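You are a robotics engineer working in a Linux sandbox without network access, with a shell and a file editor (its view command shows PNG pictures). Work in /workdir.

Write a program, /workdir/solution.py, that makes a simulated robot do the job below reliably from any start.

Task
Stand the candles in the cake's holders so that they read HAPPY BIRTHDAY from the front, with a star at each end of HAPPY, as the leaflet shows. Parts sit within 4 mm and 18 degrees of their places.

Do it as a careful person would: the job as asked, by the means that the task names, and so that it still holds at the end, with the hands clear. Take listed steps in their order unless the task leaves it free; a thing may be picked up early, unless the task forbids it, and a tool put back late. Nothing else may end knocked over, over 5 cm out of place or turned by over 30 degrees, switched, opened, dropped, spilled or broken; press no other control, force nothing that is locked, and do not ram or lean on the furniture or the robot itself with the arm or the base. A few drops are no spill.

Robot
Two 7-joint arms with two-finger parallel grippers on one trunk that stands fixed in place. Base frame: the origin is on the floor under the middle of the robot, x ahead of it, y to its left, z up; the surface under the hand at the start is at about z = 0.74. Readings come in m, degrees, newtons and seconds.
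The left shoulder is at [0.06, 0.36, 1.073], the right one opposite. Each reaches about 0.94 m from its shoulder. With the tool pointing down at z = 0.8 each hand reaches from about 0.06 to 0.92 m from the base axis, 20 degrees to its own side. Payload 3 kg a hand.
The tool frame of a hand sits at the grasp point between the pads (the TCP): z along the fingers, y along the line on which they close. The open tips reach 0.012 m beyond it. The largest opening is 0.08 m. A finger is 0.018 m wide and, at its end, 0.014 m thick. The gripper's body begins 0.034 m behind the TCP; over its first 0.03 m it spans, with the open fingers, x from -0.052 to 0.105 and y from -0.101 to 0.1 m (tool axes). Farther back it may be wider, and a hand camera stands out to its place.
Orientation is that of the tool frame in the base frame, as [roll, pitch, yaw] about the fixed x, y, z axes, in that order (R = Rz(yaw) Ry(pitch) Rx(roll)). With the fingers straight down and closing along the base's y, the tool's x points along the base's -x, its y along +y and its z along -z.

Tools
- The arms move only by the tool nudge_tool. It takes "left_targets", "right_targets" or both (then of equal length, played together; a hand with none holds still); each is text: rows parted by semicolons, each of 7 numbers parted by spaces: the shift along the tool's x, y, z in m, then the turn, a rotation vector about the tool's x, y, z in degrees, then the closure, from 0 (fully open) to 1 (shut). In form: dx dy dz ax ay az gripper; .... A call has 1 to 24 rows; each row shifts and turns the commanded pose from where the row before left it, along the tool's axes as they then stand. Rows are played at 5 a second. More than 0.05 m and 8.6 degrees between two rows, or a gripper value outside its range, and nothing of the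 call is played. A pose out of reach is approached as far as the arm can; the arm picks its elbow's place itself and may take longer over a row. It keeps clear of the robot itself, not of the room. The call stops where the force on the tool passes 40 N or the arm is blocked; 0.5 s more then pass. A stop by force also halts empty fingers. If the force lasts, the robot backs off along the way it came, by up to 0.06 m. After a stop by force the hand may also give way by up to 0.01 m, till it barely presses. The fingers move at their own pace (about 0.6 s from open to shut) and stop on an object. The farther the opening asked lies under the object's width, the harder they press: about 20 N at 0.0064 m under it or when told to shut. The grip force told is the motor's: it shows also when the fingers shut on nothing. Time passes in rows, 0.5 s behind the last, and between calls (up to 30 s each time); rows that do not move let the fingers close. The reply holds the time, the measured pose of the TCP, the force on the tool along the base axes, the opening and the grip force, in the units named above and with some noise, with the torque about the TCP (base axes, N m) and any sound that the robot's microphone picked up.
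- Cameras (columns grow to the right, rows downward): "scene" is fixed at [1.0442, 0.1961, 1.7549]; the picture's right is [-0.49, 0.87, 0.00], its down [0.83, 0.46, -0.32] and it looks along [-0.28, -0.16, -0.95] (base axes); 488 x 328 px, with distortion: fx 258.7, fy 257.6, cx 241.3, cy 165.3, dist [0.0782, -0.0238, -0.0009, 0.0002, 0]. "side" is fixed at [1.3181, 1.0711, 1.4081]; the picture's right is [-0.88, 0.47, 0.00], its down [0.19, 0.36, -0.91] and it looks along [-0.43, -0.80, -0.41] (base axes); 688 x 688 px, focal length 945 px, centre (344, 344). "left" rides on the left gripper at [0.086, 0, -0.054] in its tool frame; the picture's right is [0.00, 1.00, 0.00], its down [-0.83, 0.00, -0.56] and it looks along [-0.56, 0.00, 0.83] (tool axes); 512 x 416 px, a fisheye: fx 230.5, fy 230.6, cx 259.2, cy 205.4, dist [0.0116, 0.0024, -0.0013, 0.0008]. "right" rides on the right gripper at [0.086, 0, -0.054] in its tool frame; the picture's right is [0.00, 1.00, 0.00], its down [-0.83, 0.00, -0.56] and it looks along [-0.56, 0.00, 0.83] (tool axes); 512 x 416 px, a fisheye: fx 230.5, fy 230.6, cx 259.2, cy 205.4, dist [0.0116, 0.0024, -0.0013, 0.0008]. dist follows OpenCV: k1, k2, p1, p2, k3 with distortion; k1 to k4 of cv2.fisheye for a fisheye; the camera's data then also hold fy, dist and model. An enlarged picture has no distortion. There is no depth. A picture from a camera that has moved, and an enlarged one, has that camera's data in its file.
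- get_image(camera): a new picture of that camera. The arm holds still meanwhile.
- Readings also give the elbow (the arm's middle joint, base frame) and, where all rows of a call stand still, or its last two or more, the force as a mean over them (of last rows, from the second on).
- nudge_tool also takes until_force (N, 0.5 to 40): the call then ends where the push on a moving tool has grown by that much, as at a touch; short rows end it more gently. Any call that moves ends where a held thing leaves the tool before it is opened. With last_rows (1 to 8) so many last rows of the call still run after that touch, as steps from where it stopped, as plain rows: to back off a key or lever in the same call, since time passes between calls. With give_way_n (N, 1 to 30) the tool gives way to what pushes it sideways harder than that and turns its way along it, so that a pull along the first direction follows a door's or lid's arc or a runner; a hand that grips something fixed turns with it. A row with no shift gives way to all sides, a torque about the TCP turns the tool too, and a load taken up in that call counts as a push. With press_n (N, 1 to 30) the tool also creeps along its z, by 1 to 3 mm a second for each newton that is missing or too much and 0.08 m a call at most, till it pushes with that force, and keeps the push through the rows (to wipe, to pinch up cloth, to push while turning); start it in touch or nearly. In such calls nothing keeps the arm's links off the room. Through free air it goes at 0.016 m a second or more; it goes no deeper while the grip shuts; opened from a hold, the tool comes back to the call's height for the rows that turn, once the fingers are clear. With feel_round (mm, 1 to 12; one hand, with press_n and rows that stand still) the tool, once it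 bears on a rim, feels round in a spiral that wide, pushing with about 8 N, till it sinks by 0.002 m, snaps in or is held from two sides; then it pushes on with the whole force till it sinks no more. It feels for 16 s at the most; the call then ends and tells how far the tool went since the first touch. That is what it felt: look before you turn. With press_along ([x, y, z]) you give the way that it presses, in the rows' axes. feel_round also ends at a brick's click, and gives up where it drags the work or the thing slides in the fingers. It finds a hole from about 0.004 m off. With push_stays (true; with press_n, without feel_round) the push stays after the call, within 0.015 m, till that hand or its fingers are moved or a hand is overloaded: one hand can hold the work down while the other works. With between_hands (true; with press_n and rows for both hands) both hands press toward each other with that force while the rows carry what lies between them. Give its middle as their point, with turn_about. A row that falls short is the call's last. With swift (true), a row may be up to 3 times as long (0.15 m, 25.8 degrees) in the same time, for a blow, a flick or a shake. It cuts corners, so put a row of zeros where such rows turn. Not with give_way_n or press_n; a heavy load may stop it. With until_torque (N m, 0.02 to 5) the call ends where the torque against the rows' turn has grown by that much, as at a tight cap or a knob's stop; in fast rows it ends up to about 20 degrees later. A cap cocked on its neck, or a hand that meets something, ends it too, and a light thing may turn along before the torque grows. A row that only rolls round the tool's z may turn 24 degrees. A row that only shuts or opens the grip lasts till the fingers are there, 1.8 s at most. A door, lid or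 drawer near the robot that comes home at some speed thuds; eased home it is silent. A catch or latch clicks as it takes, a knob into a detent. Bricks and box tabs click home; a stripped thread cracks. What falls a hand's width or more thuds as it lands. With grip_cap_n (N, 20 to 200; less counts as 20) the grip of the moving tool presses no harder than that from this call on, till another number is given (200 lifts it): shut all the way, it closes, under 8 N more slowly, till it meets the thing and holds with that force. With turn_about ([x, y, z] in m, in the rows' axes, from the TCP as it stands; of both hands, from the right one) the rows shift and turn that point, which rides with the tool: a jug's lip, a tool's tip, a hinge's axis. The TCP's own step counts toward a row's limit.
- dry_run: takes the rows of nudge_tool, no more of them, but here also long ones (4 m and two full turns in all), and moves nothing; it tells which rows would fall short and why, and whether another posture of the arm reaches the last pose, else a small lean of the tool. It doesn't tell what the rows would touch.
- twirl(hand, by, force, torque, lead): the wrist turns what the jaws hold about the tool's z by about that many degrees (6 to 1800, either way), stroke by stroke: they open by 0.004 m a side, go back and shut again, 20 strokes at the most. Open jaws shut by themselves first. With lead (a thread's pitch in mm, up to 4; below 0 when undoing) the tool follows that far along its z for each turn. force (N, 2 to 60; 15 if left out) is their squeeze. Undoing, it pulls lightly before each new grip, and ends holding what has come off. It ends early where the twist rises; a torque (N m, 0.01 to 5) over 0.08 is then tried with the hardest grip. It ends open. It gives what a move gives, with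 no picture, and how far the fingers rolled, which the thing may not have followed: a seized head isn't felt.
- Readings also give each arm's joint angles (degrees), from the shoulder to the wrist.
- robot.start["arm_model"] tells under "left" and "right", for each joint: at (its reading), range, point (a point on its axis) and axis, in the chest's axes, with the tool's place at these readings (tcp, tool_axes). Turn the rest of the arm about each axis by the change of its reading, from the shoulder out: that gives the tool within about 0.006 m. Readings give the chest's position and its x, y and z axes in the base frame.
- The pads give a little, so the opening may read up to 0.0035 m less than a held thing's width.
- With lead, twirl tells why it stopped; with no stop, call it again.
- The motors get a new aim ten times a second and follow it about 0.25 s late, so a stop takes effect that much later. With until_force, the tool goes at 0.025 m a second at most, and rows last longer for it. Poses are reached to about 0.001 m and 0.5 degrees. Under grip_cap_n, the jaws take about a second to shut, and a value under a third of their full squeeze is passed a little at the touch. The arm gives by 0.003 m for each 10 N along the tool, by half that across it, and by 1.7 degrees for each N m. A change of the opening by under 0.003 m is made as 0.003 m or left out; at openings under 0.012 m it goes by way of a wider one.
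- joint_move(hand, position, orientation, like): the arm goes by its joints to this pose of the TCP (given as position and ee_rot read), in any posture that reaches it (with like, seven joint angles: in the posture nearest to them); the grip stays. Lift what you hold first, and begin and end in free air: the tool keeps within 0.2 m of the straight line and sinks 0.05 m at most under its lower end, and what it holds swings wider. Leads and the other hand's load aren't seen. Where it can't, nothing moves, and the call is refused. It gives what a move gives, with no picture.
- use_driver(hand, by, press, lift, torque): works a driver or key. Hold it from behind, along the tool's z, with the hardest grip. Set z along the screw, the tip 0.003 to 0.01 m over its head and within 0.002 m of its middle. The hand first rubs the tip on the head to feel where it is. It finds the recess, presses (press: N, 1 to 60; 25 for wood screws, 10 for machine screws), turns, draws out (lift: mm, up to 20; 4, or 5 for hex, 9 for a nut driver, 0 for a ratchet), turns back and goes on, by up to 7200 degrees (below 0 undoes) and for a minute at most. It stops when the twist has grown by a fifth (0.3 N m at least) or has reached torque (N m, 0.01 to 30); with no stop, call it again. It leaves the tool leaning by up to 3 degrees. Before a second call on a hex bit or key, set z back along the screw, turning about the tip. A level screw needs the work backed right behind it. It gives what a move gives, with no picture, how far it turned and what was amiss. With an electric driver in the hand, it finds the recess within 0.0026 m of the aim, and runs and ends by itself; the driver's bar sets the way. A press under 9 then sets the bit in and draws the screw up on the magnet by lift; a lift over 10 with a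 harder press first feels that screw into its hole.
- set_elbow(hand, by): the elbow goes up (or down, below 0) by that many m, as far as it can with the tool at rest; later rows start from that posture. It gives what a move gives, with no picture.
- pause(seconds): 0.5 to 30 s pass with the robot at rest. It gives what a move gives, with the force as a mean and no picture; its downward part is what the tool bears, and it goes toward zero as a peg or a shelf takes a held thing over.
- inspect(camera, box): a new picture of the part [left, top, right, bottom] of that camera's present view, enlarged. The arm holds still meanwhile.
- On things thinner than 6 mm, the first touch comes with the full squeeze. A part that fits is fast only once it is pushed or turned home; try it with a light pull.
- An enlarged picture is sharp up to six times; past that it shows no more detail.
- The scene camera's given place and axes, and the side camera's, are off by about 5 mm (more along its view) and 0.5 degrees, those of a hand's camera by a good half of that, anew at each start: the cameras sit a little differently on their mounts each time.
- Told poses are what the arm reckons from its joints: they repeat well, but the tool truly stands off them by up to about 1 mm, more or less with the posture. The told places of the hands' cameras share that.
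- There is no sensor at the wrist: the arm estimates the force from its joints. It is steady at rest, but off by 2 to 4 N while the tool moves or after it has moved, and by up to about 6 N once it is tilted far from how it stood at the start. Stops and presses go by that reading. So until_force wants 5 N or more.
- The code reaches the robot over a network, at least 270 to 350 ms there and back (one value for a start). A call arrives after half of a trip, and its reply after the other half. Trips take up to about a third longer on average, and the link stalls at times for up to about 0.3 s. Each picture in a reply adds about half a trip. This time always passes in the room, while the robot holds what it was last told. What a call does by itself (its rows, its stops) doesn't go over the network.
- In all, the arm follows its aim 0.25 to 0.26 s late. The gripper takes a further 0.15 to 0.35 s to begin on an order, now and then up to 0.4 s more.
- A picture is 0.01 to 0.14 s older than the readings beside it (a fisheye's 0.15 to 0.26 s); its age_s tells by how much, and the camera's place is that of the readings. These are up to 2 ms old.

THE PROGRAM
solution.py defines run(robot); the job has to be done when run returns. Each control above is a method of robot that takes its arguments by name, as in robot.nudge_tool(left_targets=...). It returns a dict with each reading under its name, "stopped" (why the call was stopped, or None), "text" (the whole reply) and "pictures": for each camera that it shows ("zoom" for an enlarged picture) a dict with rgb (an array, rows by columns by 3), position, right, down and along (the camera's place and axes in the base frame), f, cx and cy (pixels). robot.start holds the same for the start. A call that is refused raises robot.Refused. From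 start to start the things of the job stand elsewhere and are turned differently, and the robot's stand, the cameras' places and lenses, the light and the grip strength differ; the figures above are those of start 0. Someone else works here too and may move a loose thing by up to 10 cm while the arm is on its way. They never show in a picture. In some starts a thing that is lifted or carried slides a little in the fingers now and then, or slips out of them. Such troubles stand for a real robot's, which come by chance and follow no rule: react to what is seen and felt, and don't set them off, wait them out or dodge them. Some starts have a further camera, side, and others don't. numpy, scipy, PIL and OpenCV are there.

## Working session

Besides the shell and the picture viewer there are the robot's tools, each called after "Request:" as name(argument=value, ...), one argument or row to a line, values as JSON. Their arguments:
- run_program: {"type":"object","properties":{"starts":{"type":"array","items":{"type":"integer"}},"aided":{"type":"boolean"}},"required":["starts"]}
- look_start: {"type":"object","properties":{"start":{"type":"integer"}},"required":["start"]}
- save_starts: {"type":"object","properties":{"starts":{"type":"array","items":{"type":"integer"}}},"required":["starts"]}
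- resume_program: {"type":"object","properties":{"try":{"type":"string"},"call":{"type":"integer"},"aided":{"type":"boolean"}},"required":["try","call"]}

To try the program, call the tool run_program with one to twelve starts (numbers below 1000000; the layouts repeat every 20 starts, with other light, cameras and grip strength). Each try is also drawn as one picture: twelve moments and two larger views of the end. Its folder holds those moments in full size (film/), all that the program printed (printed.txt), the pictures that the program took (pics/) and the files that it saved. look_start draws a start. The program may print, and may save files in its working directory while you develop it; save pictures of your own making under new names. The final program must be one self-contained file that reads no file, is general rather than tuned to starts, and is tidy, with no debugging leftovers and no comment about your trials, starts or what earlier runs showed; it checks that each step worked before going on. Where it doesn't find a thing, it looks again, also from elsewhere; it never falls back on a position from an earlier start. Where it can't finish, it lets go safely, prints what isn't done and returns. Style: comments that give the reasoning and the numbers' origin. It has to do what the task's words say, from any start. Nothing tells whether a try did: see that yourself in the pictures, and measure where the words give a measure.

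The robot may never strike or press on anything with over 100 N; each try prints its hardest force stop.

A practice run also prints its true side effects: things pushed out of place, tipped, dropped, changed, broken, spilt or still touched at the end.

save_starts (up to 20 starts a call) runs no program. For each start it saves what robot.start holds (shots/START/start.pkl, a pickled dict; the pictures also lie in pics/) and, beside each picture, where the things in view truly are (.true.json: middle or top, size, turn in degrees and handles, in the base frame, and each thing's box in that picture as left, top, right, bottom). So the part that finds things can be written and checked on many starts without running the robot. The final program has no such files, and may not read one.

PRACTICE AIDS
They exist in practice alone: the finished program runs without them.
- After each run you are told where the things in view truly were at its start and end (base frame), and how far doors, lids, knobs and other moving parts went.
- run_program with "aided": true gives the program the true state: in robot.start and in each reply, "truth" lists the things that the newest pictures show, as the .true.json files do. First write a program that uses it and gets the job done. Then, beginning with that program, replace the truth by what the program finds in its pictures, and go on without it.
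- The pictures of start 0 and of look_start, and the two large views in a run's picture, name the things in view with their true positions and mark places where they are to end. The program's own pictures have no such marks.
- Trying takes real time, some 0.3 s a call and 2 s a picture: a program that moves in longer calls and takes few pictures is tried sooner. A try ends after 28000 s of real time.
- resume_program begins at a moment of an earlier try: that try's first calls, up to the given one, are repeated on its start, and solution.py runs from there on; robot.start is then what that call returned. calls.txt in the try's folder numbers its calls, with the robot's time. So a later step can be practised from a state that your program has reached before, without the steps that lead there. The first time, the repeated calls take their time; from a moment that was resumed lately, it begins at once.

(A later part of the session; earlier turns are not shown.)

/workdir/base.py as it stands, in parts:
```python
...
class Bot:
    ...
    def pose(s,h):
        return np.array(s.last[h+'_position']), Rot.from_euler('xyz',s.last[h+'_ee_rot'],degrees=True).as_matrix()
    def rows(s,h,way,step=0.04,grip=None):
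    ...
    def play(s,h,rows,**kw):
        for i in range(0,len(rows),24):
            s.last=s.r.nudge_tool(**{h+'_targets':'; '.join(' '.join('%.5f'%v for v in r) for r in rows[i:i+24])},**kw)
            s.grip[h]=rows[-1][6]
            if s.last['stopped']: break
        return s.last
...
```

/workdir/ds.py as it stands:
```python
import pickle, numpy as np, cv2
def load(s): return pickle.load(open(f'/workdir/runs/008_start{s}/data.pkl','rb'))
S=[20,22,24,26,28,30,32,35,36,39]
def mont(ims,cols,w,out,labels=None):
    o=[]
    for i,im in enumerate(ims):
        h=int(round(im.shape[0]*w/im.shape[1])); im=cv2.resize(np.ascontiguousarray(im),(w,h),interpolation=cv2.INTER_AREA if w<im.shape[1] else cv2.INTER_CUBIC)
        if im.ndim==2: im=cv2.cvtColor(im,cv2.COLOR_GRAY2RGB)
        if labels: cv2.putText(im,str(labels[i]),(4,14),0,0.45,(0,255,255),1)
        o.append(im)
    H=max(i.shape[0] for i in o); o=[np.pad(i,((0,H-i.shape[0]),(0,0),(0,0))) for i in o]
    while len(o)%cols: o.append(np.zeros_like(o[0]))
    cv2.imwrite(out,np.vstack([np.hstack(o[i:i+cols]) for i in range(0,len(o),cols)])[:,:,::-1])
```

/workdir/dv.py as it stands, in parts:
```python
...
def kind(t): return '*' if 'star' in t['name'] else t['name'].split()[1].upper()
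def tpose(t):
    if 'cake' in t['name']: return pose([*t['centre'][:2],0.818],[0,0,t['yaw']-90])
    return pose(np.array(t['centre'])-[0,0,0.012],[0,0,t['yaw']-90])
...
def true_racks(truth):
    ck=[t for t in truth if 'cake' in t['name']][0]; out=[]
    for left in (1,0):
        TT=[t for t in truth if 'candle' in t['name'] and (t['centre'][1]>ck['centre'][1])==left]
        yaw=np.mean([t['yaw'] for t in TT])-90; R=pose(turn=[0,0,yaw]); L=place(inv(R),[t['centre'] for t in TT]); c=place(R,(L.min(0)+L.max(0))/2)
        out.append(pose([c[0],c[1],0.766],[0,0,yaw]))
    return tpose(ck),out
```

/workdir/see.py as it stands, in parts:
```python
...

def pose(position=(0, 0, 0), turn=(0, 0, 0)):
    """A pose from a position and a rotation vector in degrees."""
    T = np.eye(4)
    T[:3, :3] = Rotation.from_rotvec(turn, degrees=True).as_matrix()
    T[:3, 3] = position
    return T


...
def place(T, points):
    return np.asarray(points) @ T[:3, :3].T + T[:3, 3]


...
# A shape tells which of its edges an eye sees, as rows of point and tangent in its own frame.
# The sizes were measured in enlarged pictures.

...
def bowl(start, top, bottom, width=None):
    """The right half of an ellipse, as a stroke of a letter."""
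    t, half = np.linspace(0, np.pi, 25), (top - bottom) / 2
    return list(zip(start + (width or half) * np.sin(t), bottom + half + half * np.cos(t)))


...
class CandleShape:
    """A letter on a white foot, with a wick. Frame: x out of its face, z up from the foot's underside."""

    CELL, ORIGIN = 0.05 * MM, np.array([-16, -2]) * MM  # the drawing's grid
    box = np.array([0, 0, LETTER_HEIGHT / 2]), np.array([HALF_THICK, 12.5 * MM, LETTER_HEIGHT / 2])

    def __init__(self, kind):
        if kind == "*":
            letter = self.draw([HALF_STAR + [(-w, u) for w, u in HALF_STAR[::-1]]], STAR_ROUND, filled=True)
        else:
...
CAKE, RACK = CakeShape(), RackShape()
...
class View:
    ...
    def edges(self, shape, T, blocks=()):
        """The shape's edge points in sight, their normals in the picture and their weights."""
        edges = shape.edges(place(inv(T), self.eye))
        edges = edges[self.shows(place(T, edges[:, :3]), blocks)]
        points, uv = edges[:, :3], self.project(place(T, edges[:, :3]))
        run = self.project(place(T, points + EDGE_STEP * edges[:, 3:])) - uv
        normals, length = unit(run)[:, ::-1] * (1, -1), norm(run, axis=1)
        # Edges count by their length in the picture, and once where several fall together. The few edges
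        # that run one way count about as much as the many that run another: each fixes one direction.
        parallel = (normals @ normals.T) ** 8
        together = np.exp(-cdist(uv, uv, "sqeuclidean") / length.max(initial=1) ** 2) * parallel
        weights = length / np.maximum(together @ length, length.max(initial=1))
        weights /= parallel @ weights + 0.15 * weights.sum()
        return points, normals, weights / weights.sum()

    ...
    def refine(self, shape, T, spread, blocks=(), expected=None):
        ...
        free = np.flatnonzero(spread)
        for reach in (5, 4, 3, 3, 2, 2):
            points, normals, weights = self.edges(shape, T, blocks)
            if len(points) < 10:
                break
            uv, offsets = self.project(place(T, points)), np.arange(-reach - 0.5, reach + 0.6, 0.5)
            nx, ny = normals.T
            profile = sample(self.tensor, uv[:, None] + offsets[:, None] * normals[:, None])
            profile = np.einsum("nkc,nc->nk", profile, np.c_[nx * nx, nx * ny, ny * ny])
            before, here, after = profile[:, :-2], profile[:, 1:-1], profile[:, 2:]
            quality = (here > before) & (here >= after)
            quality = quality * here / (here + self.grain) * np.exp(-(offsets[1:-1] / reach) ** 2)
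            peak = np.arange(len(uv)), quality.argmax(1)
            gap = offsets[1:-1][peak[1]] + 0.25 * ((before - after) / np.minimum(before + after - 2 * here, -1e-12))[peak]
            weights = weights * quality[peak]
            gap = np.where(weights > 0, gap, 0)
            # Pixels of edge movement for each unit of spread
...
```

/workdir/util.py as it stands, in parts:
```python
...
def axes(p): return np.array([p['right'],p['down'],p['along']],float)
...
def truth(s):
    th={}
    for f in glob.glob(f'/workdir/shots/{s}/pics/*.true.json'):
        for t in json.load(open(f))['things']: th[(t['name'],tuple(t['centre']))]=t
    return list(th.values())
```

```bash
cd /workdir; cat > t11.py <<'E'
from dv import *
import util, itertools
SH={1:np.array([0.06,0.36,1.073]),-1:np.array([0.06,-0.36,1.073])}
def stretch(sg,T):
    v=place(T,[0,0,-0.2071])-SH[sg]; a=v@T[:3,2]; return np.hypot(np.sqrt(v@v-a*a)-0.088,a)
def grasp(sg,al):
    G=np.eye(4); G[:3,:3]=np.transpose([[0,sg,0],[sg,0,0],[0,0,-1]]); G[2,3]=0.023; return G@pose(turn=(0,-al,0))
def tilt(b,u): return pose((0,0,u),(0,-b,0))@pose((0,0,-u))
def leg(A,B,sg,am,b1,b2):
    return min((max(stretch(sg,A@tilt(b1,0.023)@grasp(sg,al)),stretch(sg,B@pose((0,0,0.004))@tilt(b2,-0.006)@grasp(sg,al))),al) for al in range(-am,am+1,2))
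rows=['*HAPPY*','BIRTHDAY']; TXT=''.join(rows); order=[1,2,3,4,5,0,6]+list(range(7,15))
for am,b1,b2 in ((10,0,0),(10,2,3),(10,3,5)):
  print('limits',am,b1,b2)
  for s in range(20):
    T=util.truth(s); C,RK=true_racks(T); o=''
    for k in set(TXT):
        src=sorted([tpose(t) for t in T if 'candle' in t['name'] and kind(t)==k],key=lambda A:A[1,3]); dst=sorted([i for i in range(15) if TXT[i]==k],key=lambda i:CAKE.seats[i][1])
        for A,i in zip(src,dst):
            B=C@pose(CAKE.seats[i]); d=min(leg(A,B,sg,am,b1,b2) for sg in(1,-1))
            if d[0]>0.711:
                free=[C@pose(CAKE.seats[j]) for j in order[order.index(i)+1:]]
                r=min([(max(leg(A,M,sg,am,b1,b2)[0],leg(M,B,-sg,am,b1,b2)[0])) for M in free for sg in(1,-1)] or [9])
                r2=min([(max(leg(A,M,sg,am,b1,b2)[0],leg(M,B,-sg,am,b1,b2)[0])) for M in (RK[0]@pose(RACK.seats[0]),RK[1]@pose(RACK.seats[4])) for sg in(1,-1)])
                o+=' %s%d: %.3f(%d) relay %.3f rack %.3f;'%(k,i,d[0],d[1],r,r2)
    if o: print(s,o)
E
python3 t11.py
```

```text
limits 10 0 0
0  Y5: 0.721(10) relay 0.639 rack 0.681; D12: 0.759(10) relay 0.777 rack 0.709; *0: 0.724(10) relay 0.724 rack 0.724;
2  D12: 0.756(10) relay 0.776 rack 0.660;
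4  D12: 0.727(10) relay 0.744 rack 0.660;
10  H11: 0.732(10) relay 0.718 rack 0.711; B7: 0.797(10) relay 0.718 rack 0.713; R9: 0.754(10) relay 0.718 rack 0.711;
16  D12: 0.711(10) relay 0.727 rack 0.673;
19  D12: 0.722(10) relay 0.739 rack 0.670;
limits 10 2 3
0  Y5: 0.712(10) relay 0.630 rack 0.676; D12: 0.750(10) relay 0.768 rack 0.703; *0: 0.717(10) relay 0.717 rack 0.717;
2  D12: 0.748(10) relay 0.767 rack 0.654;
4  D12: 0.717(10) relay 0.735 rack 0.654;
10  H11: 0.722(10) relay 0.708 rack 0.707; B7: 0.788(10) relay 0.708 rack 0.707; R9: 0.749(10) relay 0.708 rack 0.707;
19  D12: 0.713(10) relay 0.730 rack 0.665;
limits 10 3 5
0  D12: 0.744(10) relay 0.762 rack 0.700; *0: 0.714(10) relay 0.714 rack 0.714;
2  D12: 0.742(10) relay 0.762 rack 0.651;
4  D12: 0.711(10) relay 0.729 rack 0.651;
10  H11: 0.716(10) relay 0.701 rack 0.704; B7: 0.782(10) relay 0.703 rack 0.704; R9: 0.746(10) relay 0.701 rack 0.704;
```

```bash
cd /workdir; cat > sol.py <<'E'
"""Stand the letter candles in the cake's holders, so that they read HAPPY BIRTHDAY.

The hand cameras find the cake, the racks and the candles by laying models of their edges on the
pictures. A candle is pinched by its faces from above, carried upright, and let go with its pin most
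of the way down the holder. Before each grasp and each insertion the hand looks again from close by,
and afterwards it looks whether the candle sits. Lengths are in m and angles in degrees.
"""

from collections import Counter, namedtuple
from itertools import product

import cv2
import numpy as np
from numpy.linalg import inv, norm
from scipy.ndimage import gaussian_filter1d
from scipy.optimize import least_squares
from scipy.spatial.distance import cdist
from scipy.spatial.transform import Rotation

MM = 0.001
X_AXIS, Y_AXIS, Z_AXIS = np.eye(3)

# The holders are numbered from the left as seen from the front, the back row first.
TEXT = "*HAPPY*" + "BIRTHDAY"
# The leaflet's steps: HAPPY, the stars, BIRTH, DAY.
ORDER = (1, 2, 3, 4, 5, 0, 6, 7, 8, 9, 10, 11, 12, 13, 14)


class Trouble(Exception):
    """Something isn't as it was last seen, so the table has to be looked over again."""


# ---------------------------------------------------------------- poses (4 x 4 matrices)


def pose(position=(0, 0, 0), turn=(0, 0, 0)):
    """A pose from a position and a rotation vector."""
    T = np.eye(4)
    T[:3, :3] = Rotation.from_rotvec(turn, degrees=True).as_matrix()
    T[:3, 3] = position
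    return T


def yawed(angle):
    return pose(turn=(0, 0, angle))


def raised(T, height):
    return pose((0, 0, height)) @ T


def swung(turn, height):
    """A turn about the point at this height on the z axis."""
    return pose((0, 0, height), turn) @ pose((0, 0, -height))


def place(T, points):
    return np.asarray(points) @ T[:3, :3].T + T[:3, 3]


def heading(T):
    return np.degrees(np.arctan2(T[1, 0], T[0, 0]))


def difference(A, B):
    """The shift and the rotation vector that lead from A to B, in A's axes."""
    D = inv(A) @ B
    return np.r_[D[:3, 3], Rotation.from_matrix(D[:3, :3]).as_rotvec(degrees=True)]


def unit(v):
    return v / np.maximum(norm(v, axis=-1, keepdims=True), 1e-12)


def hidden(points, eye, blocks):
    """Which points lie behind or in one of the blocks: (pose, lower corner, upper corner)."""
    result = np.zeros(len(points), bool)
    for T, *corners in blocks:
        start, end = place(inv(T), points), place(inv(T), eye)
        crossing = (np.array(corners)[:, None] - start) / (end - start + 1e-12)
        enter, leave = crossing.min(0).max(1), crossing.max(0).min(1)
        result |= (enter < leave) & (leave > 0) & (enter < 1)
    return result


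# ---------------------------------------------------------------- shapes
# A shape tells which of its edges an eye sees, as rows of point and tangent in its own frame.
# All sizes of the parts were measured in enlarged pictures.

EDGE_STEP = 0.8 * MM
CORNERS = np.array([(1, 1), (1, -1), (-1, -1), (-1, 1), (1, 1)])


def line(a, b, step=EDGE_STEP):
    n = max(1, round(norm(b - a) / step))
    return np.c_[a + np.outer((np.arange(n) + 0.5) / n, b - a), np.tile(unit(b - a), (n, 1))]


def rims(seats):
    """The top of a holder or socket is a ring, 14 mm across with a funnel of 8 mm."""
    t = np.linspace(0, 2 * np.pi, 20, endpoint=False)
    out, along = np.c_[np.cos(t), np.sin(t), 0 * t], np.c_[-np.sin(t), np.cos(t), 0 * t]
    return np.vstack([np.c_[seat + radius * out, along] for seat in seats for radius in (7 * MM, 4 * MM)])


def bowl(start, top, bottom, width=None):
    """The right half of an ellipse, as a stroke of a letter."""
    t, half = np.linspace(0, np.pi, 25), (top - bottom) / 2
    return list(zip(start + (width or half) * np.sin(t), bottom + half + half * np.cos(t)))


# Centre lines of the letters' strokes: mm to the right of and above the middle of the foot's underside.
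LOW, TOP = 6.8, 31.8
STROKES = {
    "H": [[(-8, LOW), (-8, TOP)], [(8, LOW), (8, TOP)], [(-8, 19.6), (8, 19.6)]],
    "A": [[(-9, LOW), (0, TOP), (9, LOW)], [(-6.3, 13.9), (6.3, 13.9)]],
    "P": [[(-7, LOW), (-7, TOP), *bowl(1, TOP, 17.6), (-7, 17.6)]],
    "Y": [[(-9, TOP), (0, 19.2), (9, TOP)], [(0, 19.2), (0, LOW)]],
    "B": [[(-7, LOW), (-7, TOP), *bowl(0.3, TOP, 19.6), (-7, 19.6), *bowl(2, 19.6, LOW), (-7, LOW)]],
    "I": [[(-6, TOP), (6, TOP)], [(0, TOP), (0, LOW)], [(-6, LOW), (6, LOW)]],
    "R": [[(-7, LOW), (-7, TOP), *bowl(0.85, TOP, 18.3), (-7, 18.3)], [(0.4, 18.3), (8.5, LOW)]],
    "T": [[(-8.7, TOP), (8.7, TOP)], [(0, TOP), (0, LOW)]],
    "D": [[(-7.2, LOW), (-7.2, TOP), *bowl(-1.5, TOP, LOW, 9.8), (-7.2, LOW)]],
}
HALF_STAR = [(0, 34), (3.4, 25), (11.6, 24.9), (5.6, 18.4), (7, 9), (1.6, 12.4), (1.6, 3.7)]
FOOT = [(-10.7, 1.5), (10.7, 1.5), (10.7, 2.8), (-10.7, 2.8)]
WICK_AT = {"H": -8, "Y": -9, "P": -3.3, "B": -3.3, "R": -3.1, "D": -3.7}
HUES = {"R": 0, "D": 22, "A": 27, "*": 36, "P": 45, "Y": 100, "T": 173, "B": 210, "I": 268, "H": 338}
HALF_THICK, LETTER_TOP, WICK_TOP, PIN_LENGTH = 3.95 * MM, 35 * MM, 42 * MM, 12 * MM
CANDLE_BOX = (-HALF_THICK, -12.5 * MM, 0), (HALF_THICK, 12.5 * MM, LETTER_TOP)


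class CandleShape:
    """A letter on a white foot, with a wick. Frame: x out of its face, z up from the foot's underside."""

    CELL, ORIGIN, SIZE = 0.05 * MM, np.array([-16, -2]) * MM, (640, 800)  # the grid it is drawn on

    def __init__(self, kind):
        if kind == "*":
            letter = self.draw([HALF_STAR + [(-w, u) for w, u in HALF_STAR[::-1]]], 1.1, filled=True)
        else:
            letter = self.draw(STROKES[kind], 3.2)
        foot = self.draw([FOOT], 1.5, filled=True)
        self.hue, self.wick = HUES[kind], WICK_AT.get(kind, 0) * MM * Y_AXIS
        self.core = cv2.erode(letter | foot, np.ones((9, 9), np.uint8))
        self.loops = [*self.outlines(letter, HALF_THICK), *self.outlines(foot, HALF_THICK - 0.2 * MM)]
        cells = 30 * np.argwhere(cv2.erode(letter, np.ones((50, 50), np.uint8))[::30, ::30])[:, ::-1]
        self.wax = np.c_[np.zeros(len(cells)), cells * self.CELL + self.ORIGIN]

    def draw(self, strokes, radius, filled=False):
        drawing = np.zeros(self.SIZE[::-1], np.uint8)
        cells = [np.int32(np.round((np.array(stroke) * MM - self.ORIGIN) / self.CELL)) for stroke in strokes]
        if filled:
            cv2.fillPoly(drawing, cells, 1)
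        return cv2.polylines(drawing, cells, filled, 1, round(2 * radius * MM / self.CELL))

    def outlines(self, drawing, half_thick):
        for contour in cv2.findContours(drawing, cv2.RETR_LIST, cv2.CHAIN_APPROX_NONE)[0]:
            flat = gaussian_filter1d(contour[:, 0] * self.CELL + self.ORIGIN, 6, axis=0, mode="wrap")[::2]
            points = np.c_[np.zeros(len(flat)), flat]
            yield np.c_[points, unit(np.roll(points, -1, 0) - np.roll(points, 1, 0))], half_thick

    def edges(self, eye):
        parts = []
        for loop, half_thick in self.loops:
            across = np.r_[half_thick, np.zeros(5)]
            parts += [loop[::8] + across, loop[::8] - across]
            # Where the narrow side turns away from the eye, its horizon runs across the thickness.
            facing = np.cross(loop[:, 3:], eye - loop[:, :3])[:, 0] > 0
            parts += [line((p - across)[:3], (p + across)[:3]) for p in loop[facing != np.roll(facing, 1)]]
        aside = 0.6 * MM * unit(np.cross(eye - self.wick, Z_AXIS))
        base, tip = self.wick + (LETTER_TOP + MM) * Z_AXIS, self.wick + WICK_TOP * Z_AXIS
        end = tip + np.cross(aside, Z_AXIS)
        parts += [line(base + aside, tip + aside), line(base - aside, tip - aside), line(end - aside, end + aside)]
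        edges = np.vstack(parts)
        # An edge is out of sight if the walk from it toward the eye leads through the candle.
        walk = edges[:, None, :3] + unit(eye - edges[:, None, :3]) * np.arange(0.5, 42, 0.8)[:, None] * MM
        cell = np.clip(np.int32((walk[..., 1:] - self.ORIGIN) / self.CELL), 0, np.subtract(self.SIZE, 1))
        return edges[~((abs(walk[..., 0]) < HALF_THICK) & (self.core[cell[..., 1], cell[..., 0]] > 0)).any(1)]


CANDLES = {kind: CandleShape(kind) for kind in HUES}
Candle = namedtuple("Candle", "kind turn")  # turn: about its pin, from facing the stand's front


class Stand:
    """The cake or a rack, with the candles in its seats. Frame: x to the front, z = 0 at the seats' rims."""

    def __init__(self, T):
        self.pose, self.holds = T, {}

    def seat(self, n, turn=0):
        return self.pose @ pose(self.seats[n], (0, 0, turn))

    def candle(self, n):
        return self.seat(n, self.holds[n].turn)

    def blocks(self, but=None):
        return [(self.candle(n), *CANDLE_BOX) for n in self.holds if n != but]

    def border_lines(self, step):
        corners = np.c_[CORNERS * self.border, [self.border_z] * 5]
        return [line(a, b, step) for a, b in zip(corners, corners[1:])]

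    def edges(self, eye):
        edges = self.bare_edges(eye)
        return edges[~hidden(place(self.pose, edges[:, :3]), place(self.pose, eye), self.blocks())]

    def summits(self, but=None):
        """Points that a hand coming from above would meet first."""
        points = [place(self.pose, np.vstack(self.border_lines(0.01))[:, :3] + 6 * MM * Z_AXIS)]
        for n in self.holds.keys() - {but}:
            tops = [(0, w * MM, LETTER_TOP) for w in (-11, 0, 11)]
            points.append(place(self.candle(n), [*tops, CANDLES[self.holds[n].kind].wick + WICK_TOP * Z_AXIS]))
        return np.vstack(points)


class Cake(Stand):
    height = 0.74 + 0.078  # the table, and the holders' rims above it
    seats = np.array([(-0.030, (i - 3) * 0.031, 0) for i in range(7)]
                     + [(0.028, (i - 3.5) * 0.031, 0) for i in range(8)])
    border, border_z = np.array([0.0705, 0.1355]), -0.011  # the middles of the pink beads round the top
    # From afar: more magenta (red and blue over green) on the border than 15 mm inside it.
    tint, tinted, plain = np.array([0.5, -1, 0.5]), 0, -0.015

    def bare_edges(self, eye):
        rows = [row[8:-8] for row in self.border_lines(0.0015)]  # less the round corners
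        for row in rows:
            # A row of beads passes for a tube of 3.7 mm radius; its horizon against the icing is the edge.
            sideways = unit(np.cross(eye - row[0, :3], row[0, 3:]))
            row[:, :3] -= 3.7 * MM * sideways * np.sign(sideways[:2] @ row[:, :2].mean(0))
        return np.vstack([rims(self.seats), *rows])


class Rack(Stand):
    height = 0.74 + 0.026
    seats = np.array([(x, y, 0) for y in (-0.034, 0.034) for x in (-0.081, -0.027, 0.027, 0.081)])
    border, border_z = np.array([0.110, 0.0697]), -0.013  # the edge of the board's top
    # From afar: darker and redder 10 mm inside the border than 10 mm outside it.
    tint, tinted, plain = np.array([0.5, -1, 0]), -0.01, 0.01

    def bare_edges(self, eye):
        # Brown on brown, the sockets' rims show only from close by.
        return np.vstack(self.border_lines(0.002) + ([rims(self.seats)] if eye[2] < 0.25 else []))


# ---------------------------------------------------------------- pictures

# Neighbouring edge points share their errors, so a whole outline counts as 60 readings to a pixel.
EDGE_TRUST = 60
# A model that lies right scores 0.35 to 0.6 (see View.agreement), one that lies elsewhere about 0.1.
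MATCH = 0.25


def sample(image, uv):
    """The image's values at pixel places in an array of any shape; zero outside."""
    flat = np.float32(uv.reshape(-1, 2))
    padded = np.pad(flat, ((0, -len(flat) % 1024), (0, 0))).reshape(-1, 1024, 2)
    values = cv2.remap(image, padded, None, cv2.INTER_LINEAR)
    return values.reshape(-1, *image.shape[2:])[: len(flat)].reshape(*uv.shape[:-1], *image.shape[2:])


def camera_pose(picture):
    T = pose(picture["position"])
    T[:3, :3] = np.transpose([picture["right"], picture["down"], picture["along"]])
    return T


def project(picture, camera, points):
    """Pixel places of points for a hand's camera: a fisheye, or without distortion when enlarged."""
    local = (points - camera[:3, 3]) @ camera[:3, :3]
    xy = local[..., :2] / np.maximum(local[..., 2:], 1e-3)
    if picture.get("model") == "fisheye":
        radius = norm(xy, axis=-1, keepdims=True) + 1e-9
        angle = np.arctan(radius)
        xy = xy * angle * np.polyval([*picture["dist"][::-1], 1], angle**2) / radius
    return xy * (picture["f"], picture.get("fy", picture["f"])) + (picture["cx"], picture["cy"])


class View:
    """A picture in which shapes are sought. `blocks` stand in the line of sight."""

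    def __init__(self, picture, correction, blocks):
        self.picture, self.blocks = picture, blocks
        self.camera = camera_pose(picture) @ correction
        self.eye = self.camera[:3, 3]
        # In logarithms an edge is as strong in a shadow as in the light; the 25 tames the grain in black.
        self.log = np.log(np.float32(picture["rgb"]) + 25)
        grey = self.log.mean(2, keepdims=True)
        channels = cv2.GaussianBlur(np.dstack([grey, 1.5 * (self.log - grey)]), (0, 0), 1.0)
        gx, gy = (cv2.Sobel(channels, -1, *order, scale=1 / 8) for order in ((1, 0), (0, 1)))
        xx, xy, yy = (gx * gx).sum(2), (gx * gy).sum(2), (gy * gy).sum(2)
        self.tensor = np.dstack([xx, 2 * xy, yy])
        self.grain = 6 * float(np.median(xx + yy)) + 1e-5  # most pixels lie on no edge
        # The edges' direction as a vector of twice their angle: of length 1 on a clear edge, 0 in mere grain.
        strongest = cv2.dilate(xx + yy, np.ones((5, 5)))
        self.direction = np.dstack([xx - yy, 2 * xy]) / (strongest + self.grain)[..., None]

    def project(self, points):
        return project(self.picture, self.camera, points)

    def pixel_size(self, T):
        return norm(T[:3, 3] - self.eye) / self.picture["f"]

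    def shows(self, points):
        uv = self.project(points)
        inside = ((uv > 4) & (uv < np.array(self.log.shape[1::-1]) - 5)).all(1)
        return inside & ~hidden(points, self.eye, self.blocks)

    def edges(self, shape, T):
        """The shape's edge points in sight (in its frame), their normals in the picture, their weights."""
        edges = shape.edges(place(inv(T), self.eye))
        edges = edges[self.shows(place(T, edges[:, :3]))]
        points, uv = edges[:, :3], self.project(place(T, edges[:, :3]))
        run = self.project(place(T, points + EDGE_STEP * edges[:, 3:])) - uv
        normals, length = unit(run)[:, ::-1] * (1, -1), norm(run, axis=1)
        # Edges count by their length in the picture, and once where several fall together. The few edges
        # that run one way count about as much as the many that run another: each kind fixes one direction.
        parallel, longest = (normals @ normals.T) ** 8, length.max(initial=1)
        together = np.exp(-cdist(uv, uv, "sqeuclidean") / longest**2) * parallel
        weights = length / np.maximum(together @ length, longest)
        weights /= parallel @ weights + 0.15 * weights.sum()
        return points, normals, weights / weights.sum()

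    def agreement(self, points, normals, weights, blur=0.7):
        """How well the picture's edges follow the given ones, from -1 to 1."""
        found = sample(cv2.GaussianBlur(self.direction, (0, 0), blur), self.project(points))
        nx, ny = normals.T
        return (found[..., 0] * (nx * nx - ny * ny) + found[..., 1] * 2 * nx * ny) @ weights / weights.sum()

    def score(self, shape, T):
        points, normals, weights = self.edges(shape, T)
        return self.agreement(place(T, points), normals, weights) if len(points) > 10 else 0.0

    def search(self, shape, starts, reach):
        """The best of the poses `starts`, each shifted on a grid by up to `reach` along its own axes."""
        best_score, best = -1, starts[0]
        for T in starts:
            points, normals, weights = self.edges(shape, T)
            if len(points) <= 10:
                continue
            few = slice(None, None, len(points) // 500 + 1)
            step = max(2 * self.pixel_size(T), max(reach) / 14)
            grid = step * np.array(list(product(*(np.arange(-(r // step), r // step + 1) for r in reach))))
            scores = self.agreement(place(T, points[few] + grid[:, None]), normals[few], weights[few],
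                                    0.5 * step / self.pixel_size(T))
            if scores.max() > best_score:
                best_score, best = scores.max(), T @ pose(grid[scores.argmax()])
        return best

    def gaps(self, uv, normals, reach):
        """How far along each normal the picture's edge lies (pixels), and how clear and near it is."""
        offsets = np.arange(-reach - 0.5, reach + 0.6, 0.5)
        nx, ny = normals.T
        tensors = sample(self.tensor, uv[:, None] + offsets[:, None] * normals[:, None])
        strength = np.einsum("nkc,nc->nk", tensors, np.c_[nx * nx, nx * ny, ny * ny])
        before, here, after = strength[:, :-2], strength[:, 1:-1], strength[:, 2:]
        peaks = (here > before) & (here >= after)
        quality = peaks * here / (here + self.grain) * np.exp(-((offsets[1:-1] / reach) ** 2))
        summit = offsets[1:-1] + peaks * 0.25 * (before - after) / np.minimum(before + after - 2 * here, -1e-12)
        best = np.arange(len(uv)), quality.argmax(1)
        return summit[best], quality[best]

    def refine(self, shape, T, spread, expected=None):
        """Pull the shape's edges onto the picture's. `spread` (shift and turn in the shape's axes) tells
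        how far the pose may lie from the expected one, and so settles what the picture leaves open."""
        expected = T if expected is None else expected
        free = np.flatnonzero(spread)
        ways = np.diag(spread)[free]
        for reach in (5, 4, 3, 3, 2, 2):
            points, normals, weights = self.edges(shape, T)
            if len(points) <= 10:
                break
            uv = self.project(place(T, points))
            gaps, quality = self.gaps(uv, normals, reach)
            slopes = np.array([((self.project(place(T @ pose(d[:3], d[3:]), points)) - uv) * normals).sum(1)
                               for d in ways / 100]) * 100
            off, step = difference(expected, T)[free] / np.take(spread, free), np.zeros(len(free))
            for _ in range(4):  # least squares, in which edges that don't fit count less and less
                trust = EDGE_TRUST * weights * quality / (1 + (3 * (gaps - step @ slopes) / reach) ** 2)
                step = np.linalg.solve((slopes * trust) @ slopes.T + np.eye(len(free)), slopes * trust @ gaps - off)
            T = T @ pose(*np.split(step @ ways, 2))
        return T

    def locate(self, shape, T, reach, turn=0):
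        """Score and pose of a thing that stands at T's height, within `reach` and `turn` of T."""
        while True:
            starts = [T @ yawed(a) for a in np.linspace(-turn, turn, 7)] if turn else [T]
            T = self.search(shape, starts, (reach, reach, 0))
            if turn <= 6 and reach < 60 * self.pixel_size(T):  # else the grid was too coarse to refine from
                break
            reach, turn = reach / 3, turn / 3
        T = self.refine(shape, T, (5 * MM, 5 * MM, 0, 0, 0, 2))
        return self.score(shape, T), T

    def has_colour(self, shape, T):
        """Whether the candle's wax shows its hue there. Light and cameras shift a hue by up to 10 degrees."""
        points = place(T, shape.wax)
        points = points[self.shows(points)]
        if not len(points):
            return False
        colour = np.median(sample(self.picture["rgb"], self.project(points)), axis=0)
        hue = cv2.cvtColor(np.float32([[colour]]), cv2.COLOR_RGB2HSV)[0, 0, 0]
        return abs((hue - shape.hue + 180) % 360 - 180) < 20

    def spot(self, kind):
        """Where on the whole table a stand of this kind may be: (contrast, pose), the best first."""
        cell = 0.004
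        x, y = np.meshgrid(np.arange(0.3, 1.05, cell), np.arange(-0.7, 0.7, cell), indexing="ij")
        points = np.stack([x, y, np.full_like(x, kind.height + kind.border_z)], -1).reshape(-1, 3)
        top = sample(np.float32(self.log @ kind.tint), self.project(points))
        top = np.where(self.shows(points), top, np.median(top)).reshape(x.shape)
        turns, contrast = np.arange(-60, 61, 4), []
        for turn in turns:
            sides = []
            for ends in zip(CORNERS, CORNERS[1:]):
                bands = np.zeros((2, 91, 91), np.float32)
                for band, margin in zip(bands, (kind.tinted, kind.plain)):
                    stretch = (ends * (kind.border + margin)) @ yawed(turn)[:2, :2].T
                    cv2.polylines(band, [np.int32(np.round(stretch[:, ::-1] / cell + 45))], False, 1)
                sides.append(cv2.filter2D(top, -1, bands[0] / bands[0].sum() - bands[1] / bands[1].sum()))
            contrast.append(np.min(sides, axis=0))  # all four sides have to be there
        best, turn = np.max(contrast, axis=0), turns[np.argmax(contrast, axis=0)]
        peaks = np.argwhere((best == cv2.dilate(best, np.ones((41, 41)))) & (best > 0.01))
        found = [(best[i, j], pose((x[i, j], y[i, j], kind.height), (0, 0, turn[i, j]))) for i, j in peaks]
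        return sorted(found, key=lambda item: -item[0])


# ---------------------------------------------------------------- the hands

OPEN, AJAR, SHUT = 0.0, 0.7, 1.0  # ajar is 24 mm: 8 mm of room on each side, yet clear of the other row
GRIP_HEIGHT = 23 * MM  # the pads then cover the letter's middle, and the tips stay 11 mm over the rim
CARRY_Z = Cake.height + WICK_TOP + PIN_LENGTH + GRIP_HEIGHT + 0.02  # a held pin passes 20 mm over the wicks
HIGH_Z = 1.07  # the leaflet stands 1.01 high, between the robot and the cake
# From the arm's model: the wrist lies 0.207 behind the tool and 0.088 toward the shoulder, and at most
# 0.7194 from the shoulder. The last joint ends 119 degrees from where the camera points at the shoulder.
WRIST_BEHIND, WRIST_OFFSET, LONGEST_STRETCH, EASY_STRETCH, LAST_JOINT_END = 0.2071, 0.088, 0.7175, 0.706, 119
# The gripper as boxes in the tool's frame, with 2 to 3 mm to spare: palm, motor and bracket, camera.
PALM = (-0.026, -0.104, -0.14), (0.026, 0.104, -0.034)
HAND_BOXES = PALM, ((-0.055, -0.025, -0.14), (0.06, 0.025, -0.032)), ((0.06, -0.025, -0.14), (0.098, 0.025, -0.037))


class Hand:
    """One arm with its gripper and camera."""

    def __init__(self, robot, name):
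        self.robot, self.name, self.side = robot, name, 1 if name == "left" else -1
        self.readings, self.closure = robot.start, OPEN
        self.shoulder = np.add(robot.start["chest position"], (0.06, 0.36 * self.side, 0))
        self.lens = robot.start["pictures"][name]
        self.mount = inv(self.pose) @ camera_pose(self.lens)
        self.correction = None  # from the camera's told pose to its true one, once calibrated
        self.kind, self.grip = None, None  # the candle held, and its pose in the tool's frame

    @property
    def pose(self):
        T = pose(self.readings[self.name + "_position"])
        T[:3, :3] = Rotation.from_euler("xyz", self.readings[self.name + "_ee_rot"], degrees=True).as_matrix()
        return T

    @property
    def width(self):
        return self.readings[self.name + "_width"]

    def upright(self, position, yaw=90):
        """Fingers down; the camera points away from the robot at yaw 0, to this hand's side at 90."""
        return pose(position, (0, 0, self.side * yaw)) @ pose(turn=(180, 0, 0))

    def yaw(self, T):
        return (self.side * heading(T) + 45) % 360 - 45

    def grasp(self, lean):
        """The tool's pose in a candle's frame: pads on its faces, leaning in their plane for more reach."""
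        return self.upright((0, 0, GRIP_HEIGHT)) @ pose(turn=(0, -lean, 0))

    def stretch(self, T):
        """The distance from shoulder to wrist with the tool at T."""
        to_wrist = place(T, (0, 0, -WRIST_BEHIND)) - self.shoulder
        along = to_wrist @ T[:3, 2]
        return np.hypot(np.sqrt(to_wrist @ to_wrist - along**2) - WRIST_OFFSET, along)

    def reaches(self, T):
        ahead, aside = (T[:3, 3] - self.shoulder)[:2]
        last_joint = self.yaw(T) - 180 + np.degrees(np.arctan2(-self.side * aside, ahead))
        return self.stretch(T) < LONGEST_STRETCH and last_joint < LAST_JOINT_END - 8

    def within_reach(self, T, stretch=LONGEST_STRETCH):
        while self.stretch(T) > stretch:
            T = pose(2 * MM * unit((self.shoulder - T[:3, 3]) * (1, 1, 0))) @ T
        return T

    def play(self, rows, **options):
        """Play rows of shift and turn, and tell why the call was stopped, if it was."""
        for first in range(0, len(rows), 24):
            text = "; ".join(" ".join(f"{v:.5f}" for v in (*row, self.closure)) for row in rows[first:first + 24])
            self.readings = self.robot.nudge_tool(**{self.name + "_targets": text}, **options)
            if self.readings["stopped"]:
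                return self.readings["stopped"]
        return None

    def rows(self, waypoints, step):
        rows, now = [], self.pose
        for goal in waypoints:
            shift, turn = np.split(difference(now, goal), 2)
            n = int(max(norm(shift) / step, norm(turn) / 8)) + 1  # a row may turn 8.6 degrees
            rows += [np.r_[shift / n @ pose(turn=turn * i / n)[:3, :3], turn / n] for i in range(n)]
            now = goal
        return rows + [np.zeros(6)]  # the arm and the pictures lag by a row

    def move(self, *waypoints, step=0.04):
        stopped = self.play(self.rows(waypoints, step))
        if stopped or norm(difference(self.pose, waypoints[-1])[:3]) > 0.015:
            raise Trouble(f"the {self.name} hand didn't get where it was sent ({stopped})")

    def settle(self, T):
        """Friction leaves the arm about 1 mm off its aim, which a small second move takes up."""
        for _ in range(3):
            if norm(difference(self.pose, T)[:3]) < 0.5 * MM:
                break
            self.move(T)

    def lower(self, T, step):
        """Go to T gently, ending at a touch; tell how far short of it the hand has stayed."""
        self.play(self.rows([T], step), until_force=8)
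        return norm(difference(self.pose, T)[:3])

    def travel(self, goal):
        """Up, across and down; the wrist turns the way that its range allows."""
        start = self.pose
        level = max(start[2, 3], goal[2, 3], CARRY_Z)
        first, last = raised(start, level - start[2, 3]), raised(goal, level - goal[2, 3])
        halfway = self.upright((first[:3, 3] + last[:3, 3]) / 2, (self.yaw(start) + self.yaw(goal)) / 2)
        path = [first, halfway, last] if abs(self.yaw(start) - self.yaw(goal)) > 135 else [first, last]
        self.move(*(self.within_reach(T) for T in [*path, goal]))

    def set_jaws(self, closure):
        self.closure = closure
        self.play([np.zeros(6)], grip_cap_n=20)  # the least there is, and plenty for a candle

    def pinches_candle(self):
        return 5.5 * MM < self.width < 9.5 * MM

    def blocks(self):
        """What of the gripper and its load stands in the camera's way."""
        boxes, gap = [PALM], self.width / 2 + MM
        for side in (-1, 1):
            boxes += [((-0.0095, side * gap, -0.006), (0.0095, side * (gap + 0.014), 0.0125)),
                      ((-0.011, side * (gap + 0.004), -0.037), (0.011, side * (gap + 0.034), -0.006))]
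        return [(self.pose, *box) for box in boxes]

    def look(self, at=None, size=None, blocks=()):
        """The camera's whole picture, or an enlarged one of `size` across round the point `at`."""
        correction = np.eye(4) if self.correction is None else self.correction
        if at is None:
            picture = self.robot.get_image(camera=self.name)["pictures"][self.name]
        else:
            camera = self.pose @ self.mount @ correction
            half = min(self.lens["f"] * size / 2 / norm(at - camera[:3, 3]), 200)
            middle = np.clip(project(self.lens, camera, at), half, np.array(self.lens["rgb"].shape[1::-1]) - half)
            box = [int(v) for v in (*(middle - half), *(middle + half))]
            picture = self.robot.inspect(camera=self.name, box=box)["pictures"]["zoom"]
        return View(picture, correction, [*self.blocks(), *blocks])

    def look_at_candle(self, T, blocks):
        return self.look(place(T, (0, 0, 0.017)), 0.07, blocks)


# ---------------------------------------------------------------- the job

Seat = namedtuple("Seat", "stand n")
# One hand takes a candle from seat to seat: its lean, and the candle's tilt at each end.
Leg = namedtuple("Leg", "cost hand source target lean tilts")

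# Where the hands look over the table from: x, and y to their own side.
VANTAGES = (0.62, 0.36), (0.52, 0.22), (0.72, 0.28)
HOVER = 0.04  # over the grasp; the finger tips are then 9 mm over the wick
ABOVE_RIM = PIN_LENGTH + 8 * MM  # of the foot, for the last look before the pin goes in
# The pin has 0.4 mm of play. Let go 4 mm short, it slides home by itself, and nothing presses on the cake.
RELEASE = 4 * MM


def tilted(angle):
    """A candle's top tipped toward the robot, within the play of its pin (up to 5 degrees)."""
    return swung((0, -angle, 0), -0.009)


class Job:
    def __init__(self, robot):
        self.hands = [Hand(robot, "left"), Hand(robot, "right")]
        self.cake, self.racks = None, []

    @property
    def stands(self):
        return [self.cake, *self.racks]

    def nearer_hand(self, T):
        middle = self.cake.pose[1, 3] if self.cake else 0
        return self.hands[0 if T[1, 3] >= middle else 1]

    def park(self, hand):
        """Beside the racks, clear of the other hand and of the leaflet. From here the way up is free."""
        if self.cake:
            hand.travel(hand.upright(place(self.cake.pose, (-0.02, hand.side * 0.42, 0.17))))

    def go_high(self, hand, x, y, yaw=90):
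        if hand.pose[2, 3] < HIGH_Z - 0.01:
            self.park(hand)
        hand.travel(hand.within_reach(hand.upright((x, y, HIGH_Z), yaw), EASY_STRETCH))

    # ------------------------------------------------------------ looking over the table

    def survey(self):
        """Find the cake, the racks and every candle, from further vantages if some are missing."""
        for x, y in VANTAGES:
            for hand in self.hands:
                self.go_high(hand, x, hand.side * y)
            views = [hand.look() for hand in self.hands]
            for hand in self.hands:
                self.go_high(hand, 0.6, hand.side * 0.5)
            if not self.find_cake(views):
                continue
            for hand in self.hands:
                if hand.correction is None:
                    self.calibrate(hand)
            if self.cake.holds:
                self.read(self.cake)
            self.find_racks(views)
            if not self.missing():
                return
        if self.cake is None:
            raise Trouble("the cake wasn't found")

    def missing(self):
        seen = [c.kind for stand in self.stands for c in stand.holds.values()] + [h.kind for h in self.hands]
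        return Counter(TEXT) - Counter(seen)

    def find_cake(self, views):
        spots = sorted((spot for view in views for spot in view.spot(Cake)), key=lambda spot: -spot[0])
        for _, T in spots[:4]:
            hand, cake = self.nearer_hand(T), Cake(T)
            cake.holds = self.cake.holds if self.cake else {}
            self.go_high(hand, *T[:2, 3])
            score, cake.pose = hand.look(T[:3, 3], 0.34).locate(cake, T, 0.03, 15)
            self.go_high(hand, 0.6, hand.side * 0.5)
            if score > MATCH:
                self.cake = cake
                return True
        return False

    def calibrate(self, hand):
        """The camera sits some mm and 0.3 degrees off its told pose. Seen with the wrist turned four
        ways, the holders come out at one and the same place only under the right correction."""
        cake, sightings = self.cake, []
        self.park(hand)
        over = place(cake.pose, (0, hand.side * 0.02, 0.115))
        for yaw, aside, down in ((180, 0, 0), (90, 0, 0), (45, 0, 0), (90, 0.05, 0.015)):
            hand.travel(hand.within_reach(hand.upright(over + (0, hand.side * aside, -down), yaw), 0.69))
            view = hand.look()
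            T = view.search(cake, [cake.pose], (0.015, 0.015, 0.009))
            T = view.refine(cake, T, (5 * MM, 5 * MM, 5 * MM, 1, 1, 2))
            seats = cake.seats[view.shows(place(T, cake.seats))]
            if view.score(cake, T) < MATCH:
                raise Trouble("the cake isn't where it was seen")
            sightings.append((view, seats, view.project(place(T, seats))))
        self.park(hand)

        def unpack(x):
            return pose(x[:3] * 4 * MM, x[3:6] * 0.35), cake.pose @ pose((*x[6:8] * 0.01, 0), (0, 0, x[8]))

        def misfit(x):
            correction, T = unpack(x)
            pixels = [project(v.picture, v.camera @ correction, place(T, seats)) - uv for v, seats, uv in sightings]
            return np.r_[np.vstack(pixels).ravel() / 0.3, x]  # in units of their usual errors

        fit = least_squares(misfit, np.zeros(9), loss="soft_l1")
        if np.median(abs(fit.fun)) > 2:
            raise Trouble("the views of the cake don't agree")
        hand.correction, cake.pose = unpack(fit.x)

    def find_racks(self, views):
        self.racks = []
        spots = [view.locate(Rack(T), T, 0.03, 15) for view in views for _, T in view.spot(Rack)[:6]]
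        for score, T in sorted(spots, key=lambda spot: -spot[0])[:6]:
            if score < 0.2 or len(self.racks) == 2:
                break
            if all(norm(difference(stand.pose, T)[:2]) > 0.13 for stand in self.stands):  # a rack's width
                rack = Rack(T)
                if self.read(rack):
                    self.racks.append(rack)

    def read(self, stand):
        """Look at a stand from behind, where the letters show, and note what stands in each seat."""
        hand = self.nearer_hand(stand.pose)
        self.go_high(hand, *place(stand.pose, (-0.21, 0, 0))[:2], 180)
        view = hand.look(stand.pose[:3, 3], 0.29)
        self.go_high(hand, 0.6, hand.side * 0.5)
        score, stand.pose = view.locate(stand, stand.pose, 0.03, 6)
        if score < MATCH:
            return False
        stand.holds = {}
        for n in range(len(stand.seats)):
            sightings = []
            for (kind, shape), turn in product(CANDLES.items(), (0, 180)):
                expected = stand.seat(n, turn)
                if view.has_colour(shape, expected) and (turn == 0 or kind in "BDPR"):  # the rest have no back
                    score, T = view.locate(shape, expected, 3 * MM)
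                    sightings.append((score, Candle(kind, turn + difference(expected, T)[5])))
            if sightings and max(sightings)[0] > MATCH:
                stand.holds[n] = max(sightings)[1]
        return True

    # ------------------------------------------------------------ planning

    def stance(self, hand, candle, lean, tilts, but):
        """The cheapest (cost, tilt) with which the hand reaches this candle's pose and touches nothing."""
        options = []
        summits = np.vstack([stand.summits(but.n if stand is but.stand else None) for stand in self.stands])
        for tilt in tilts:
            T = candle @ tilted(tilt) @ hand.grasp(lean)
            local = place(inv(T), summits)
            if hand.reaches(T) and not any(((local > low) & (local < high)).all(1).any() for low, high in HAND_BOXES):
                # Fully stretched, the arm follows less well and its elbow sinks toward the leaflet.
                options.append(((tilt / 3) ** 2 + (max(hand.stretch(T) - EASY_STRETCH, 0) / 0.004) ** 2, tilt))
        return min(options, default=(np.inf, 0))

    def best_leg(self, hand, source, turn, target):
        legs = []
        for lean in (0, -4, -8, 4, 7, 10, 13):
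            pick = self.stance(hand, source.stand.seat(source.n, turn), lean, (0, 1.5, 3), source)
            put = self.stance(hand, raised(target.stand.seat(target.n), RELEASE), lean, (0, 2.5, 5), source)
            legs.append(Leg((lean / 10) ** 2 + pick[0] + put[0], hand, source, target, lean, (pick[1], put[1])))
            if legs[-1].cost == 0:
                break
        return min(legs, key=lambda leg: leg.cost)

    def spare_seats(self):
        """Seats in which a candle has been seen to stand, or will: there surely is a socket."""
        return [seat for seat in self.known_seats if seat.n not in seat.stand.holds]

    def route(self, source, target):
        """The cost and the first leg of the best way: direct, or by a seat from which the other hand goes on."""
        turn = source.stand.holds[source.n].turn
        leg = min((self.best_leg(hand, source, turn, target) for hand in self.hands), key=lambda leg: leg.cost)
        routes = [(leg.cost, leg)]
        if leg.cost > RELAY_COST:
            for relay, (one, other) in product(self.spare_seats(), (self.hands, self.hands[::-1])):
                first = self.best_leg(one, source, turn, relay)
                if first.cost < leg.cost:
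                    routes.append((RELAY_COST + first.cost + self.best_leg(other, relay, 0, target).cost, first))
        return min(routes, key=lambda route: route[0])
E
echo
```

```text
(no output)
```

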